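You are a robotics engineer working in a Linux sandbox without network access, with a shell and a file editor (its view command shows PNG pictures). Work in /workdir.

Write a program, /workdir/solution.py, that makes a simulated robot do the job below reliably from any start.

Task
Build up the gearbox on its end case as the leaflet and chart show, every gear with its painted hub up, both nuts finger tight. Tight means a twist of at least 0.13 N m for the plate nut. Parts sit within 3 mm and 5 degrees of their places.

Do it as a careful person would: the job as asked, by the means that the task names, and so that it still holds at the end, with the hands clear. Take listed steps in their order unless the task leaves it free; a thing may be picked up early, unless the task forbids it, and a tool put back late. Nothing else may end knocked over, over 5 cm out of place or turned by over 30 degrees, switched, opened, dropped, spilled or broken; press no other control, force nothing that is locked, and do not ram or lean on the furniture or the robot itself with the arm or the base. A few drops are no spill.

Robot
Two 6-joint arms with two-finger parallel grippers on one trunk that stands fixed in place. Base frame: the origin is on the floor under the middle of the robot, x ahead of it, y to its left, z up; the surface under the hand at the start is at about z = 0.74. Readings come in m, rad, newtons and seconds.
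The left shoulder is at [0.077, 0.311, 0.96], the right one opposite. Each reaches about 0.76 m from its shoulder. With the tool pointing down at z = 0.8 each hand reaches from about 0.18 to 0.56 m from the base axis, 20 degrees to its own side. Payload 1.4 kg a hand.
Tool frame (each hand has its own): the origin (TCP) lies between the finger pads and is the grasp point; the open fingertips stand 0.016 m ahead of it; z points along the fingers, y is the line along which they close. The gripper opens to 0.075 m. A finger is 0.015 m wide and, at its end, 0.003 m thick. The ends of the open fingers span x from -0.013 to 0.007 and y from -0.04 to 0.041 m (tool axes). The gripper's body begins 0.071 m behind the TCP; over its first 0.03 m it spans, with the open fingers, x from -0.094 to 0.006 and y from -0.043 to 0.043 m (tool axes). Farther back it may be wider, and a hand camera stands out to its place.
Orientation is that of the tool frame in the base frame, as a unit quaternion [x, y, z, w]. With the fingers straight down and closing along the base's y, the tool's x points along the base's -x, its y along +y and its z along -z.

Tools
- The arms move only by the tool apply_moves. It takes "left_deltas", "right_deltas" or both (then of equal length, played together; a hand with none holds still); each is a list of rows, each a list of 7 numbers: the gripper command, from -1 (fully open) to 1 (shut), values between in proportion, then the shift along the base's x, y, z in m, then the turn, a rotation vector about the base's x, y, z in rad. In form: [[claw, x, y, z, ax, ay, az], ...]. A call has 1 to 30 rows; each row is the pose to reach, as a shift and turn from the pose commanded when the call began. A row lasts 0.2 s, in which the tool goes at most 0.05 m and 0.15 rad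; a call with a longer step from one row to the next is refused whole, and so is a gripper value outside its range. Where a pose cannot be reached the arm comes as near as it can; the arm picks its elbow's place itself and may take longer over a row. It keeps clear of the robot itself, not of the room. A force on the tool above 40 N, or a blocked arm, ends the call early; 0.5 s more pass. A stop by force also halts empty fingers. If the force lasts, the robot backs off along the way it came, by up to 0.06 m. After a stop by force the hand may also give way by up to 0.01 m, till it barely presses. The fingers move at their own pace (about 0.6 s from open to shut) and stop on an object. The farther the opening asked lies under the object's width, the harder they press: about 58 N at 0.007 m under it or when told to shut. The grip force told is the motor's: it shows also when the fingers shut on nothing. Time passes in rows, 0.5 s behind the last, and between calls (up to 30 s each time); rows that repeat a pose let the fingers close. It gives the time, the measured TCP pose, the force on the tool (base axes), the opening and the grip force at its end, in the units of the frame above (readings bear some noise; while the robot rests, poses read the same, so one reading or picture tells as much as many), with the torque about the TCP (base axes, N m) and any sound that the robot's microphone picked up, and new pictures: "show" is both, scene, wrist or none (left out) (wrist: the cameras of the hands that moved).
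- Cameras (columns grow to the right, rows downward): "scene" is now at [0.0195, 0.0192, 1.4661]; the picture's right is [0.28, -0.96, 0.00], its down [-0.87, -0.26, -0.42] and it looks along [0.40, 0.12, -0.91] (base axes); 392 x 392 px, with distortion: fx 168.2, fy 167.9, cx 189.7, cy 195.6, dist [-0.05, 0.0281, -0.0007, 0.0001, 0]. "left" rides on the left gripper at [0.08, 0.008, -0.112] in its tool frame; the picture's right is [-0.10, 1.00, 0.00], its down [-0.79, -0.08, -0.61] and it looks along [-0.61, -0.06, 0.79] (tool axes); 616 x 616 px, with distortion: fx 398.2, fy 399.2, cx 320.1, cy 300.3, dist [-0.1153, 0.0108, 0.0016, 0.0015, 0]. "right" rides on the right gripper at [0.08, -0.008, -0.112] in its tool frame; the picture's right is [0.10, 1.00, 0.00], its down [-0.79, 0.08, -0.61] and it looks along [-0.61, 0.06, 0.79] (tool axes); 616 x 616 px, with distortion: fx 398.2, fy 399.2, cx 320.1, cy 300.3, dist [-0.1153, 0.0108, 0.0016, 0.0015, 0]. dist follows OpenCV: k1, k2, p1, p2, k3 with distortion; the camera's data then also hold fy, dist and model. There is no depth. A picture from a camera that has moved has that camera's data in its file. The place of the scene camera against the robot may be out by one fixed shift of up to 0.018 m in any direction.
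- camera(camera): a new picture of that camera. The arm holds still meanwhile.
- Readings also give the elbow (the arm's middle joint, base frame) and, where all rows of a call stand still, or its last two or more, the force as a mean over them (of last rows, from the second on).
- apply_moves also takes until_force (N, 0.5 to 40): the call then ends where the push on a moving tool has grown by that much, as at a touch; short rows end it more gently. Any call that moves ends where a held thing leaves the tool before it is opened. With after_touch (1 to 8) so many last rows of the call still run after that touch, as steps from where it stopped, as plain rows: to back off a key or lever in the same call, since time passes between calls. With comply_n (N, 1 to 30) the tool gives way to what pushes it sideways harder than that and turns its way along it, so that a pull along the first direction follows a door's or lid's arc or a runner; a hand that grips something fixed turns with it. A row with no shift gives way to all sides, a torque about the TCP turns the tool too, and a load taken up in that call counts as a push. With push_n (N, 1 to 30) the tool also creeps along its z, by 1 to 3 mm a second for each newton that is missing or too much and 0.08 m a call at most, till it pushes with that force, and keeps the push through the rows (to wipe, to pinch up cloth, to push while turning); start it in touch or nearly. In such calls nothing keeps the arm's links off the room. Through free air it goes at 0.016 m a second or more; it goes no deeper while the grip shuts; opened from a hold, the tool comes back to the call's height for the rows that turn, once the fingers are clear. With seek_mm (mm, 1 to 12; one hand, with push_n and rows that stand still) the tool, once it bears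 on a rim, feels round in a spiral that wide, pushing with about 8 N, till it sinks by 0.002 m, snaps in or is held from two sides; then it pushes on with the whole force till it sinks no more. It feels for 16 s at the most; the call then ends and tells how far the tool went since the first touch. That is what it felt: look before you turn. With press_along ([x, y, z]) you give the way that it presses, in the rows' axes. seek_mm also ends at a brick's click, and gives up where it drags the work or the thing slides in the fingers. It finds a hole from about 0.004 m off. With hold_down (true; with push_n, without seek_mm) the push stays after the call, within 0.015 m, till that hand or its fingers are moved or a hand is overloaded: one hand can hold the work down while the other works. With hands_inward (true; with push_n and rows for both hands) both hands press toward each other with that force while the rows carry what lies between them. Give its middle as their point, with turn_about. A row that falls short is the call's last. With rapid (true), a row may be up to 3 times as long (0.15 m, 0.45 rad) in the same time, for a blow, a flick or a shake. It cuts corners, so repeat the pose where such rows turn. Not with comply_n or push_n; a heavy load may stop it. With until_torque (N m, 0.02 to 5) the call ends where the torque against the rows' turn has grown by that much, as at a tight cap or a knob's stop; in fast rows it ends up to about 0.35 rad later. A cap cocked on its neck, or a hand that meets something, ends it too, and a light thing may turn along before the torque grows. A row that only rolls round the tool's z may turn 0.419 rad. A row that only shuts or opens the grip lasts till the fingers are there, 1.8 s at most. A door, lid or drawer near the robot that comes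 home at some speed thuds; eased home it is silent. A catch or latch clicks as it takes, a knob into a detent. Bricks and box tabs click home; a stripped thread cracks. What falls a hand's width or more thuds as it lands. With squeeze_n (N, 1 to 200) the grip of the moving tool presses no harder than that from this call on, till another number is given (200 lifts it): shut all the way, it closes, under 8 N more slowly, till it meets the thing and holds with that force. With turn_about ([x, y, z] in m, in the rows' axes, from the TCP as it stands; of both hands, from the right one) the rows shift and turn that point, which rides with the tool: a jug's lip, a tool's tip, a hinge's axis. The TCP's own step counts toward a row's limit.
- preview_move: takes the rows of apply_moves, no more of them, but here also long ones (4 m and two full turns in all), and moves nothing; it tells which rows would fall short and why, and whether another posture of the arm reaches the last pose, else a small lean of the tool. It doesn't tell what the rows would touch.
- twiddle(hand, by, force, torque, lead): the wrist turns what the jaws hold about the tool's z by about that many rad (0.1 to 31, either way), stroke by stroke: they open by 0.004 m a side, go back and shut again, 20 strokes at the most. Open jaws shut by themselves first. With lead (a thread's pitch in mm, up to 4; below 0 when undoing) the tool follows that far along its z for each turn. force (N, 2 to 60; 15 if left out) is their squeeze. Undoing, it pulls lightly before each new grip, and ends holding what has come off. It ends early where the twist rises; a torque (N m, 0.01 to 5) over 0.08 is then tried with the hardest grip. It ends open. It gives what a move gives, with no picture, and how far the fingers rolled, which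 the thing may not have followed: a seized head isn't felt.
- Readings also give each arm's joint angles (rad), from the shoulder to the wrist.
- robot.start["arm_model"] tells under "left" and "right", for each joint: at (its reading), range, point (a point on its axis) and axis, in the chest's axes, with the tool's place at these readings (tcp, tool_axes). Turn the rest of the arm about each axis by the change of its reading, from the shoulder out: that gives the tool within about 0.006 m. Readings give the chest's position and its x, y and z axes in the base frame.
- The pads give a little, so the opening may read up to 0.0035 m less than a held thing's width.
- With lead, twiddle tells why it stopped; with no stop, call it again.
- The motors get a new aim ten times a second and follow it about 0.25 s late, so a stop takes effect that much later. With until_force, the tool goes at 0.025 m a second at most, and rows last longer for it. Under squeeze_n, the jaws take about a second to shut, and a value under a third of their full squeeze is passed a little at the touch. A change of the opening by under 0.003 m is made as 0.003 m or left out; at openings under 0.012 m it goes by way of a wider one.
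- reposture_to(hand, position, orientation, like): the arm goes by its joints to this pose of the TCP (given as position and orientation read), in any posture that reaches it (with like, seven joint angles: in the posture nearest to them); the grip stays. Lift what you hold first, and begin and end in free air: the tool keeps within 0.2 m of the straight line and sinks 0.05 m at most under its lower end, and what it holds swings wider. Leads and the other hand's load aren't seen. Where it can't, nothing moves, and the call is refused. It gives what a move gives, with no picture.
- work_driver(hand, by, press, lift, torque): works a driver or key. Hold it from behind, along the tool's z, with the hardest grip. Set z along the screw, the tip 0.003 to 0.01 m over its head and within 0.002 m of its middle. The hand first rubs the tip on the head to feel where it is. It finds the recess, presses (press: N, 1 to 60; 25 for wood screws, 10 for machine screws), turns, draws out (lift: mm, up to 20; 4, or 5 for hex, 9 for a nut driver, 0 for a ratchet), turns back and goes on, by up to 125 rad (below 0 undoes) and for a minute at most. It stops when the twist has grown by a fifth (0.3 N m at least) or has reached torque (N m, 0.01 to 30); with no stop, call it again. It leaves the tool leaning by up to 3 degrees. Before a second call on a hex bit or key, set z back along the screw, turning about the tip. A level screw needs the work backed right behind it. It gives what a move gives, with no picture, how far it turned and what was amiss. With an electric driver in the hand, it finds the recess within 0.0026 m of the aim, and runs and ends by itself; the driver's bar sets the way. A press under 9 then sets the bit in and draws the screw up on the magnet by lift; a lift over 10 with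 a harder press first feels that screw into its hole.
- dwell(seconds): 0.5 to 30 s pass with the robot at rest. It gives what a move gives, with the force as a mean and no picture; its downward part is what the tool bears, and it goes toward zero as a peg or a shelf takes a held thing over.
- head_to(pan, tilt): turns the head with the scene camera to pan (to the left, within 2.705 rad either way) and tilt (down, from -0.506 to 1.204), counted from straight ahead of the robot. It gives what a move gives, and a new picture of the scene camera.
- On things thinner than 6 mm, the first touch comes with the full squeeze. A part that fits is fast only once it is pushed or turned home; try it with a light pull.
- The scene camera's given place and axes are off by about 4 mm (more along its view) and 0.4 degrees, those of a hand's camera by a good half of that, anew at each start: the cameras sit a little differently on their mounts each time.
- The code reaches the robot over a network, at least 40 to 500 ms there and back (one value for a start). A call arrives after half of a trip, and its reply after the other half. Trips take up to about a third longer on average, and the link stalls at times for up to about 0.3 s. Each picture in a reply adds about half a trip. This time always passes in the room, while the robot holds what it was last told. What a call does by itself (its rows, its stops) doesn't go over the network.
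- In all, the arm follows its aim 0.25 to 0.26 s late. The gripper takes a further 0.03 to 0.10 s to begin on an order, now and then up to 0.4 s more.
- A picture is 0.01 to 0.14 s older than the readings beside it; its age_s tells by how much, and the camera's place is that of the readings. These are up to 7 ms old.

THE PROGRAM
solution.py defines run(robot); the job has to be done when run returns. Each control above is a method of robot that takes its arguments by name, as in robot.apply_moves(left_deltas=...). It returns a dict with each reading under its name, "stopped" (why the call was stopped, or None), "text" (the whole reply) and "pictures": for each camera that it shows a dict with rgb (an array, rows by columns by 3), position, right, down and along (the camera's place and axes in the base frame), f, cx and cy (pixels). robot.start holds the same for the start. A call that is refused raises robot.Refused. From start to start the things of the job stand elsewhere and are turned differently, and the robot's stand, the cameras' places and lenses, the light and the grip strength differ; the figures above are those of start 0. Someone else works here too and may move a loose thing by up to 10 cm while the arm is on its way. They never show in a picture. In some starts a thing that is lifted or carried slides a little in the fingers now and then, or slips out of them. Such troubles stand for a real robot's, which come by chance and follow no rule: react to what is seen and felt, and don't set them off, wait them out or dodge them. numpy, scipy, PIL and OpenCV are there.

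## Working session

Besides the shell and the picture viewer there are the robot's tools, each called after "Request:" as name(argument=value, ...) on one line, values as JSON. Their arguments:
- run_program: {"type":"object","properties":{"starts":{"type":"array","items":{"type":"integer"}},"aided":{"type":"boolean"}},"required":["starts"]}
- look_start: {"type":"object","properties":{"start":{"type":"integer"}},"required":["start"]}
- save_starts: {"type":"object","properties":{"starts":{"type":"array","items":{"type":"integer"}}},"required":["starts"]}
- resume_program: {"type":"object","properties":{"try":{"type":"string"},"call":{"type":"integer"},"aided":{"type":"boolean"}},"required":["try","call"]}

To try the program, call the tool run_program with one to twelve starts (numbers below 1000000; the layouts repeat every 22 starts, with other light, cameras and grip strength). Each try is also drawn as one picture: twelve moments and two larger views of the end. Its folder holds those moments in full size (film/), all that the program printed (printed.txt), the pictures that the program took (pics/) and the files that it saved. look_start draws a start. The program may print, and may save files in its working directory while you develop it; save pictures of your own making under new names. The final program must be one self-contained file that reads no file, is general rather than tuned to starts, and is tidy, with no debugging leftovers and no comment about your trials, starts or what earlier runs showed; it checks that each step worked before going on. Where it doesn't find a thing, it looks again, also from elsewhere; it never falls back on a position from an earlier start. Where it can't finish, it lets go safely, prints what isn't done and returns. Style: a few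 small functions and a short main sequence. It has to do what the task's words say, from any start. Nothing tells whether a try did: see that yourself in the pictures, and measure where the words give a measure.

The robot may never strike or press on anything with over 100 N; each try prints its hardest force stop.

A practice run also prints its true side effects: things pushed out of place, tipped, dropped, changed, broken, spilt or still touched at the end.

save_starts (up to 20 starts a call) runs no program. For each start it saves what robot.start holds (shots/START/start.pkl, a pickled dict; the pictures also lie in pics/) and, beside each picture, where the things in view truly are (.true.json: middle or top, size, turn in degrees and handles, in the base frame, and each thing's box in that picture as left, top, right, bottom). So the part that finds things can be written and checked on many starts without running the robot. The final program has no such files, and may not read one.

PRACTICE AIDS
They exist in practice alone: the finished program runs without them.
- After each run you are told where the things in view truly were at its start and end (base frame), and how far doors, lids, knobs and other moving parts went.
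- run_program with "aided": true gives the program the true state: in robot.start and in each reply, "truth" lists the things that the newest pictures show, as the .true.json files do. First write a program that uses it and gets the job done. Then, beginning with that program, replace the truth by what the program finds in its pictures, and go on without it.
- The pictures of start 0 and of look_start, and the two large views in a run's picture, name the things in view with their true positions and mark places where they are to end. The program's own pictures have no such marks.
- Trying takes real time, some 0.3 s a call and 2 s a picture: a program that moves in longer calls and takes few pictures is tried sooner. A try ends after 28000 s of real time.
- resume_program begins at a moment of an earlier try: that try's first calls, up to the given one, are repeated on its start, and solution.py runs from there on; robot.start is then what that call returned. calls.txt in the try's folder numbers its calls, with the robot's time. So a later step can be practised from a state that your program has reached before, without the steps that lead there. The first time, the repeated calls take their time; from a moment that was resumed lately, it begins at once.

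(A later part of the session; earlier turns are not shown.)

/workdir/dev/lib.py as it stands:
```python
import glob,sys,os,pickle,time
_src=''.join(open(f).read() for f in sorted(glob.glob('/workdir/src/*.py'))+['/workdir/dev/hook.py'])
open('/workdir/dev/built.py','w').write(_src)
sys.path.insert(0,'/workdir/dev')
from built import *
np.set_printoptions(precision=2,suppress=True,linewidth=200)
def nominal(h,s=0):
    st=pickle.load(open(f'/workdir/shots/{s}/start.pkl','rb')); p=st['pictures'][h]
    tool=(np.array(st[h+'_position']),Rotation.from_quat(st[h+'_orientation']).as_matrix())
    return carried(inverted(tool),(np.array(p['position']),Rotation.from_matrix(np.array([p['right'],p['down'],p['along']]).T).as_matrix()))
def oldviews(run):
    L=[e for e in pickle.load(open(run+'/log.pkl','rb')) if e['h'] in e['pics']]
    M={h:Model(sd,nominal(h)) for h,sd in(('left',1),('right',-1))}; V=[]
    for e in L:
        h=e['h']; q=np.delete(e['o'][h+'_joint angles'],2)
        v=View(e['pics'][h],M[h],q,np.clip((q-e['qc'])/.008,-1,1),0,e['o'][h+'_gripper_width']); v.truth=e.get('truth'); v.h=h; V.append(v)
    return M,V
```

Request:
run_program(starts=[0,8])

```text
start 0: the program crashed; ended at 112 s after 29 calls; force stops 0; side effects: none; picture: runs/014_start0/film.png
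truly, at the start (base frame, m): eighteen tooth gear middle [0.593, 0.49, 0.75], turned -88.0 degrees; forty tooth gear middle [0.469, 0.716, 0.75], turned -24.0 degrees; twenty-three tooth gear middle [0.406, 0.601, 0.75], turned -47.0 degrees; spacer sleeve middle [0.394, -0.055, 0.745], turned -145.0 degrees; synchro hub middle [0.575, -0.232, 0.745], turned -58.0 degrees; twenty-three tooth gear middle [0.26, 0.324, 0.75], turned 103.0 degrees; thirty-five tooth gear middle [0.306, 0.508, 0.75], turned 41.0 degrees; spacer sleeve middle [0.268, -0.258, 0.745], turned 68.0 degrees; spacer sleeve middle [0.394, -0.133, 0.745], turned 134.0 degrees; twenty-seven tooth gear middle [0.291, 0.631, 0.75], turned 57.0 degrees; thirty-one tooth gear middle [0.413, 0.49, 0.75], turned 100.0 degrees; spacer sleeve middle [0.258, 0.039, 0.745], turned 49.0 degrees; synchro hub middle [0.26, -0.166, 0.745], turned -34.0 degrees; thirty-one tooth gear middle [0.566, 0.388, 0.75], turned 22.0 degrees; twenty-seven tooth gear middle [0.436, 0.395, 0.75], turned 158.0 degrees; sealed bearing middle [0.361, -0.214, 0.746], turned -64.0 degrees
truly, at the end (base frame, m): eighteen tooth gear middle [0.593, 0.49, 0.75], turned -88.0 degrees; forty tooth gear middle [0.469, 0.716, 0.75], turned -24.0 degrees; twenty-three tooth gear middle [0.361, 0.26, 0.796], turned -103.0 degrees; spacer sleeve middle [0.394, -0.055, 0.745], turned -145.0 degrees; synchro hub middle [0.575, -0.232, 0.745], turned -58.0 degrees; twenty-three tooth gear middle [0.26, 0.324, 0.75], turned 103.0 degrees; thirty-five tooth gear middle [0.306, 0.508, 0.75], turned 41.0 degrees; spacer sleeve middle [0.268, -0.258, 0.745], turned 68.0 degrees; spacer sleeve middle [0.394, -0.133, 0.745], turned 134.0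 degrees; twenty-seven tooth gear middle [0.291, 0.631, 0.75], turned 57.0 degrees; thirty-one tooth gear middle [0.413, 0.49, 0.75], turned 100.0 degrees; spacer sleeve middle [0.258, 0.039, 0.745], turned 49.0 degrees; synchro hub middle [0.26, -0.166, 0.745], turned -34.0 degrees; thirty-one tooth gear middle [0.566, 0.388, 0.75], turned 22.0 degrees; twenty-seven tooth gear middle [0.436, 0.395, 0.75], turned 158.0 degrees; sealed bearing middle [0.361, -0.214, 0.746], turned -64.0 degrees
Traceback (most recent call last):
  File "solution.py", line 1338, in run
    fit(arms,bench,kind,post)
    ~~~^^^^^^^^^^^^^^^^^^^^^^
  File "solution.py", line 1277, in fit
    pick(bench, part, take)
    ~~~~^^^^^^^^^^^^^^^^^^^
  File "solution.py", line 1179, in pick
    arm.slide(raised(low, -2.5 * MM), 7 * MM, 6)
    ~~~~~~~~~^^^^^^^^^^^^^^^^^^^^^^^^^^^^^^^^^^^
  File "solution.py", line 852, in slide
    return self.play(list(np.array(aims + aims[-1:] * (fade + 1)) + quiver), **options)
           ~~~~~~~~~^^^^^^^^^^^^^^^^^^^^^^^^^^^^^^^^^^^^^^^^^^^^^^^^^^^^^^^^^^^^^^^^^^^
  File "solution.py", line 808, in play
    reply = self.robot.apply_moves(**{self.hand + "_deltas": np.array(rows).tolist()}, show=show, **options)
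  File "solution.py", line 1318, in call
    o = getattr(s.r, name)(**k); s.n += 1; s.t = o.get('t', s.t)
Refused: row 3 steps farther than a row can; nothing moved

start 8: the program ran to its end; ended at 130 s after 37 calls; force stops 0; side effects: gb idler is still touched; picture: runs/014_start8/film.png
truly, at the start (base frame, m): eighteen tooth gear middle [0.582, 0.22, 0.75], turned 62.0 degrees; forty tooth gear middle [0.644, 0.413, 0.75], turned -104.0 degrees; twenty-three tooth gear middle [0.524, 0.423, 0.75], turned -44.0 degrees; spacer sleeve middle [0.449, -0.456, 0.745], turned -121.0 degrees; synchro hub middle [0.569, -0.42, 0.745], turned -167.0 degrees; twenty-three tooth gear middle [0.355, 0.176, 0.75], turned 33.0 degrees; thirty-five tooth gear middle [0.397, 0.303, 0.75], turned 107.0 degrees; spacer sleeve middle [0.405, -0.315, 0.745], turned -75.0 degrees; spacer sleeve middle [0.717, -0.224, 0.745], turned 3.0 degrees; twenty-seven tooth gear middle [0.421, 0.426, 0.75], turned 104.0 degrees; thirty-one tooth gear middle [0.583, 0.311, 0.75], turned -4.0 degrees; spacer sleeve middle [0.482, -0.321, 0.745], turned -50.0 degrees; synchro hub middle [0.368, -0.011, 0.745], turned -100.0 degrees; thirty-one tooth gear middle [0.653, -0.072, 0.75], turned -87.0 degrees; twenty-seven tooth gear middle [0.507, 0.215, 0.75], turned 23.0 degrees; sealed bearing middle [0.344, -0.251, 0.746], turned 25.0 degrees
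truly, at the end (base frame, m): eighteen tooth gear middle [0.582, 0.22, 0.75], turned 62.0 degrees; forty tooth gear middle [0.644, 0.413, 0.75], turned -104.0 degrees; twenty-three tooth gear middle [0.463, 0.06, 0.818], turned -75.0 degrees; spacer sleeve middle [0.449, -0.456, 0.745], turned -121.0 degrees; synchro hub middle [0.569, -0.42, 0.745], turned -167.0 degrees; twenty-three tooth gear middle [0.355, 0.176, 0.75], turned 33.0 degrees; thirty-five tooth gear middle [0.397, 0.303, 0.75], turned 107.0 degrees; spacer sleeve middle [0.405, -0.315, 0.745], turned -75.0 degrees; spacer sleeve middle [0.717, -0.224, 0.745], turned 3.0 degrees; twenty-seven tooth gear middle [0.421, 0.426, 0.75], turned 104.0 degrees; thirty-one tooth gear middle [0.583, 0.311, 0.75], turned -4.0 degrees; spacer sleeve middle [0.482, -0.321, 0.745], turned -50.0 degrees; synchro hub middle [0.368, -0.011, 0.745], turned -100.0 degrees; thirty-one tooth gear middle [0.653, -0.072, 0.75], turned -87.0 degrees; twenty-seven tooth gear middle [0.507, 0.215, 0.75], turned 23.0 degrees; sealed bearing middle [0.344, -0.251, 0.746], turned 25.0 degrees
the yellow gear did not go on its shaft
TROUBLE the yellow gear did not go on its shaft
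```

```bash
cd /workdir && for s in 0 8; do tail -n +19 runs/014_start$s/log.txt | grep '^#' | grep -v found | cut -c1-150; done; python dev/ov.py 3 110 2 runs/014_start0/k0*_{over,after}.pkl runs/014_start8/k0*_over.pkl
```

```text
#   > yellow gear left cost 2.8 [ 45.   33.2 -22.4] fall 12.0
#    loc 25 [-1.  -1.2 -0.3 -1.9  0.9  1.6]
#    see 0.60 [1.1 1.6 0.1]
#    down [ 0.1  2.4  1.8  8.2 -2.8  6.1] width 28.6 [-0.7, 0.3, -0.2]
#   room 11.039300658600236
#    loc 0 [ 0.  0.  0.  0. -0. -0.]
#    held 0.41 [  0.    0.5   8.1   1.4 194.6  -1.8] case 0.27 [ 0.7 -0.8  0.7 -0.1  0.3 -0.1]
#    droop yellow gear 1 [0.0037, 0.003, 0.0037, 0.0323, 0.0149, 0.0013, 0.0, 2.6667, 2.9636, 1.6218, 0.1832, 0.0229]
#    on [  2.8   0.6   2.9   3.3 -10.7   4.2] [-0.3, -0.7, 1.0]
#    low [  3.8  -0.5   3.   -2.2 -13.1  -2.1] [0.5, -0.8, -2.1]
#    seat 0.21 [ 0.2  0.7 -0. ]
#   > red gear left cost 2.2 [30.  37.7  3.5] fall 44.0
#    loc 68 [ 0.7 -0.5 -1.2 -1.8  2.3 -2.3]
#    see 0.52 [-0.4 -0.1  0. ]
#   > yellow gear left cost 2.6 [ 50.   15.8 -15.5] fall 12.0
#    loc 0 [-0.  0.  0. -0. -0.  0.]
#    see 0.63 [ 1.7 -0.   0.3]
#    down [-0.6  2.5  1.8  3.9 -6.7  3.9] width 28.6 [-0.7, 0.4, 0.9]
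#    loc 0 [ 0.  0.  0. -0.  0.  0.]
#    held 0.50 [ 0.3  0.2  0.1  1.4 -0.9 -1.7] case 0.58 [ 0.9  0.6  0.6 -0.4 -0.3  0.8]
#    droop yellow gear 1 [0.0006, 0.0102, 0.0048, 0.0249, -0.003, -0.0003, 0.0, 4.3548, 3.307, 1.5272, -0.153, -0.0225]
#    on [ 2.3 -0.7  7.6  3.1 -6.6  1.2] [-2.0, 1.1, 1.6]
#    loc 0 [ 0.  0.  0. -0.  0.  0.]
#    held 0.56 [-0.1  0.  -0.2 -0.9 -0.1  1.1] case 0.44 [-0.2  1.2  0.6  2.4 -0.3  0.8]
#    droop yellow gear 1 [0.0025, 0.015, 0.0078, 0.0262, -0.0052, 0.0006, 0.0, 4.3267, 3.2741, 1.5116, -0.151, -0.0228]
#    on [ 2.4 -0.9  7.4  2.2 -9.1  9.3] [-0.7, 1.5, 1.3]
#    loc 0 [ 0.  0.  0. -0.  0.  0.]
#    held 0.56 [ 0.3 -0.1 -0.1 -0.9 -0.4  1.1] case 0.48 [ 1.2  0.7  0.8 -1.5 -0.3  1.3]
#    droop yellow gear 1 [0.0014, 0.0132, 0.0081, 0.0281, -0.004, 0.0015, 0.0, 4.3404, 3.2831, 1.5119, -0.1489, -0.0233]
#    on [  0.6  -0.4   6.7   2.9 -10.6   4.4] [-0.3, 0.1, -0.2]
#    loc 0 [ 0.  0.  0. -0.  0.  0.]
#    held 0.56 [-0.2  0.2 -0.2  1.2  0.6 -1.5] case 0.49 [ 1.1  1.   0.5 -0.9 -0.1  0.7]
#    droop yellow gear 1 [0.0063, 0.0121, 0.0108, 0.0236, 0.0008, 0.0043, 0.0, 4.338, 3.2807, 1.5164, -0.1551, -0.0225]
#    on [  0.9   0.3   9.   -5.6 -13.6   4.1] [-0.7, 0.1, -0.4]
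# the yellow gear did not go on its shaft
# TROUBLE the yellow gear did not go on its shaft
```

View /workdir/pics/m.png

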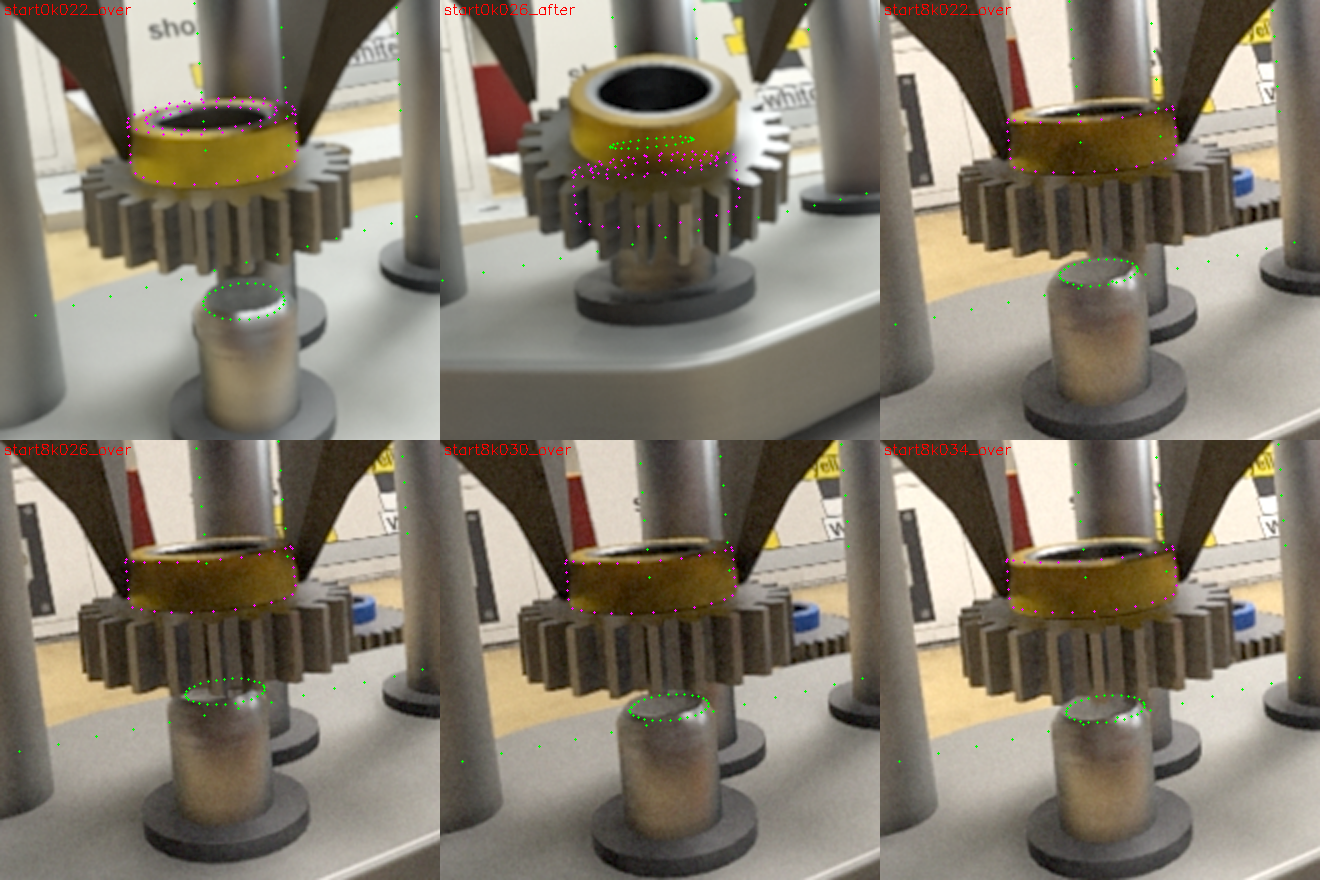

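```bash
cd /workdir; ls; ls src dev runs; wc -l src/*.py; cat dev/mk.sh; cat src/a_base.py src/b_model.py
```

```text
dev
pics
runs
shots
solution.py
src
start0
dev:
ba.py
built.py
e2.py
e3.py
e4.py
e5.py
e6.py
e7.py
edge.py
fitm.py
geo.py
harness.py
hook.py
kin.py
lay.py
lib.py
masks.pkl
mk.sh
mont.py
ov.py
sfm.py
t1.py
t10.py
t11.py
t12.py
t13.py
t14.py
t15.py
t16.py
t17.py
t18.py
t19.py
t2.py
t20.py
t3.py
t4.py
t5.py
t6.py
t7.py
t8.py
t9.py
top.py

runs:
002_start1
003_start0
004_start0
005_start0
006_start0
007_start0
008_start1
008_start13
008_start19
008_start8
009_start0
009_start1
009_start13
009_start8
010_start0
010_start8
011_start0
011_start8
012_start1
012_start8
013_start1
013_start8
014_start0
014_start8

src:
a_base.py
b_model.py
c_view.py
d_find.py
e_arm.py
f_plan.py
g_bench.py
h_work.py
  134 src/a_base.py
   66 src/b_model.py
  242 src/c_view.py
  313 src/d_find.py
  103 src/e_arm.py
  124 src/f_plan.py
  122 src/g_bench.py
  183 src/h_work.py
 1287 total
#!/bin/bash
# mk.sh experiment.py
cd /workdir; cat src/*.py dev/hook.py "$@" > solution.py; python -c "import ast;ast.parse(open('solution.py').read())"
"""Builds the gearbox on its end case, level by level, with two soft arms and their hand cameras."""
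from collections import Counter, namedtuple
from dataclasses import dataclass
from itertools import combinations

import cv2
import numpy as np
from scipy.linalg import block_diag
from scipy.spatial.distance import cdist
from scipy.spatial.transform import Rotation

MM = 0.001
BENCH = 0.74
UP = np.array([0.0, 0.0, 1.0])


class Trouble(Exception):
    """A step could not be done."""


# ---------------------------------------------------------------- geometry

def rot_x(a):
    c, s = np.cos(a), np.sin(a)
    return np.array([[1, 0, 0], [0, c, -s], [0, s, c]])


def rot_y(a):
    c, s = np.cos(a), np.sin(a)
    return np.array([[c, 0, s], [0, 1, 0], [-s, 0, c]])


def rot_z(a):
    c, s = np.cos(a), np.sin(a)
    return np.array([[c, -s, 0], [s, c, 0], [0, 0, 1]])


def turn(vector):
    return cv2.Rodrigues(np.array(vector, float))[0]


def turn_between(R, R0):
    return Rotation.from_matrix(R @ R0.T).as_rotvec()


def shifted(pose, by):
    return pose[0] + by[:3], turn(by[3:]) @ pose[1]


def difference(pose, pose0):
    return np.r_[pose[0] - pose0[0], turn_between(pose[1], pose0[1])]


def carried(pose, inner):
    """The pose `inner`, given in the frame of `pose`, in the frame that `pose` is given in."""
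    return pose[0] + pose[1] @ inner[0], pose[1] @ inner[1]


def inverted(pose):
    return -pose[1].T @ pose[0], pose[1].T


def placed(pose, points):
    return points @ pose[1].T + pose[0]


def facing(yaw, lean):
    """Tool axes with the jaws level: fingers down, leaning by `lean` toward the heading `yaw`."""
    return rot_z(yaw) @ rot_y(np.pi - lean)


def spread(*axes):
    """All combinations of the given coordinates, one to a row."""
    return np.stack(np.meshgrid(*axes, indexing="ij"), -1).reshape(-1, len(axes))


def length(vectors):
    return np.linalg.norm(vectors, axis=-1)


def jacobian(f, x, step=1e-5):
    y = f(x)
    return y, np.column_stack([(f(x + d) - y) / step for d in np.eye(len(x)) * step])


# ---------------------------------------------------------------- the arm's linkage

Q_MIN = np.array([-2.55, -1.50, 0.42, -1.50, 0.25, -2.02])
Q_MAX = np.array([2.98, 2.02, 3.02, 1.50, 2.90, 2.02])
SHOULDER = np.array([0.06, 0.30, 0.96])
REACH_OUT, UPPER_ARM, FOREARM, WRIST = 0.02, 0.264, np.array([-0.06, 0, 0.245]), 0.074
HAND = np.array([0.044, 0, 0.1663])


def linkage(side, q):
    """Tool pose, and each joint's point and axis, at the joint angles q (side: 1 left, -1 right)."""
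    R = rot_z(-side * q[0])
    points, axes = [SHOULDER * [1, side, 1]], [-side * UP]
    points.append(points[0] + R[:, 0] * REACH_OUT)
    for angle, link in zip(q[1:4], (UP * UPPER_ARM, FOREARM, UP * WRIST)):
        axes.append(R[:, 1])
        R = R @ rot_y(angle)
        points.append(points[-1] + R @ link)
    axes.append(-side * R[:, 0])
    R = R @ rot_x(-side * (q[4] - np.pi / 2)) @ rot_z(-side * q[5])
    return (points[-1] + R @ HAND, R), np.array(points + points[-1:]), np.array(axes + [-side * R[:, 2]])


def forward(side, q):
    return linkage(side, q)[0]


def slack(q):
    """How far the joints are from the nearest end of their ranges."""
    return np.minimum(q - Q_MIN, Q_MAX - q).min()


def inverse(side, pose):
    """Joint angles for a tool pose; beyond the arm's length, those of the stretched arm."""
    w = pose[0] - pose[1] @ HAND - SHOULDER * [1, side, 1]
    swing = np.arctan2(w[1], w[0])
    M = rot_z(-swing) @ pose[1]
    dip, bend = np.arctan2(M[0, 2], M[2, 2]) % (2 * np.pi), np.arcsin(np.clip(-M[1, 2], -1, 1))
    N = (rot_y(dip) @ rot_x(bend)).T @ M
    r, h = np.hypot(w[0], w[1]) - REACH_OUT - WRIST * np.sin(dip), w[2] - WRIST * np.cos(dip)
    fore = np.linalg.norm(FOREARM)
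    cosine = min((r * r + h * h - UPPER_ARM ** 2 - fore ** 2) / (2 * UPPER_ARM * fore), 0.99)
    fold = np.arccos(cosine)
    lift = np.arctan2(r, h) - np.arctan2(fore * np.sin(fold), UPPER_ARM + fore * cosine)
    elbow = fold - np.arctan2(FOREARM[0], FOREARM[2])
    return np.array([-side * swing, lift, elbow, dip - lift - elbow, np.pi / 2 - side * bend,
                     -side * np.arctan2(N[1, 0], N[0, 0])])


def twists(points, axes, at):
    """Shift of the point `at` and turn, per radian about each axis."""
    return np.r_[np.cross(axes, at - points).T, axes.T]


class Model:
    """Where an arm's tool and camera truly are for given joint readings; learnt from the pictures."""

    ZERO, SAG, PLAY, BASE, PALM = (slice(a, a + 6) for a in range(0, 30, 6))
    DOUBT = np.r_[25, 10, 10, 50, 50, 50, 0.1, 1, 1, 6, 6, 0.1, 3, 1, 1, 2, 3, 2,
                  4, 4, 4, 12, 20, 0.1, 1, 1, 1, 4, 4, 4] * MM
    SCATTER = np.array([1.2, 0.7, 0.7, 1.5, 1.5, 1.8]) * MM

    def __init__(self, side, mount):
        self.side, self.mount, self.shoulder = side, mount, SHOULDER * [1, side, 1]
        self.values = np.zeros(30)
        self.doubt()

    def doubt(self):
        self.mean, self.weight, self.leftovers = np.zeros(30), np.diag(self.DOUBT ** -2.0), np.zeros((0, 12))

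    def ends(self):
        """How the arm's foot and its palm sit, against the drawing."""
        foot = carried(shifted((self.shoulder, np.eye(3)), self.values[self.BASE]), (-self.shoulder, np.eye(3)))
        return foot, shifted((np.zeros(3), np.eye(3)), self.values[self.PALM])

    def torques(self, q, load):
        tool, points, axes = linkage(self.side, q)
        masses = np.array([0, 1.4, 1.0, 0.4, 0.4, 0.7, load])
        centres = np.array([points[0], points[1:3].mean(0), points[2:4].mean(0), points[3], points[4],
                            points[4] + 0.07 * tool[1][:, 2], tool[0]])
        moments = [masses[j:] @ (centres[j:] - points[j]) for j in range(6)]
        return (axes * np.cross(moments, -9.8 * UP)).sum(1)

    def leftover(self, q):
        """What the model left unexplained in the latest pictures taken near this posture."""
        seen, extras = self.leftovers[:, :6], self.leftovers[:, 6:]
        near = 0.8 * np.exp(-np.sum((q - seen) ** 2, 1) / 0.25)
        return near * np.cumprod(1 - near) / (1 - near) @ extras

    def bend(self, q, play, load):
        v = self.values
        return v[self.ZERO] + v[self.SAG] * self.torques(q, load) + v[self.PLAY] * play

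    def tool(self, q, play=0, load=0):
        foot, palm = self.ends()
        return carried(carried(foot, forward(self.side, q + self.bend(q, play, load) + self.leftover(q))), palm)

    def readings_for(self, pose, load=0):
        """The joint readings at which the tool truly has this pose."""
        foot, palm = self.ends()
        true = inverse(self.side, carried(carried(inverted(foot), pose), inverted(palm)))
        q = true - self.values[self.ZERO]
        return true - self.bend(q, 0, load) - self.leftover(q)

    def camera(self, q, play, load, extra):
        """The camera's pose, and how it moves with each of the model's values."""
        foot, palm = self.ends()
        tool, points, axes = linkage(self.side, q + self.bend(q, play, load) + extra)
        tool, shifts = carried(carried(foot, tool), palm), np.eye(6)[:, :3]
        pose = carried(tool, self.mount)
        joints = twists(placed(foot, points), axes @ foot[1].T, pose[0])
        rigid = [np.c_[shifts @ R, twists(pivot, R.T, pose[0])] for pivot, R in ((self.shoulder, np.eye(3)), tool)]
        return pose, np.hstack([joints, joints * self.torques(q, load), joints * play] + rigid)
```

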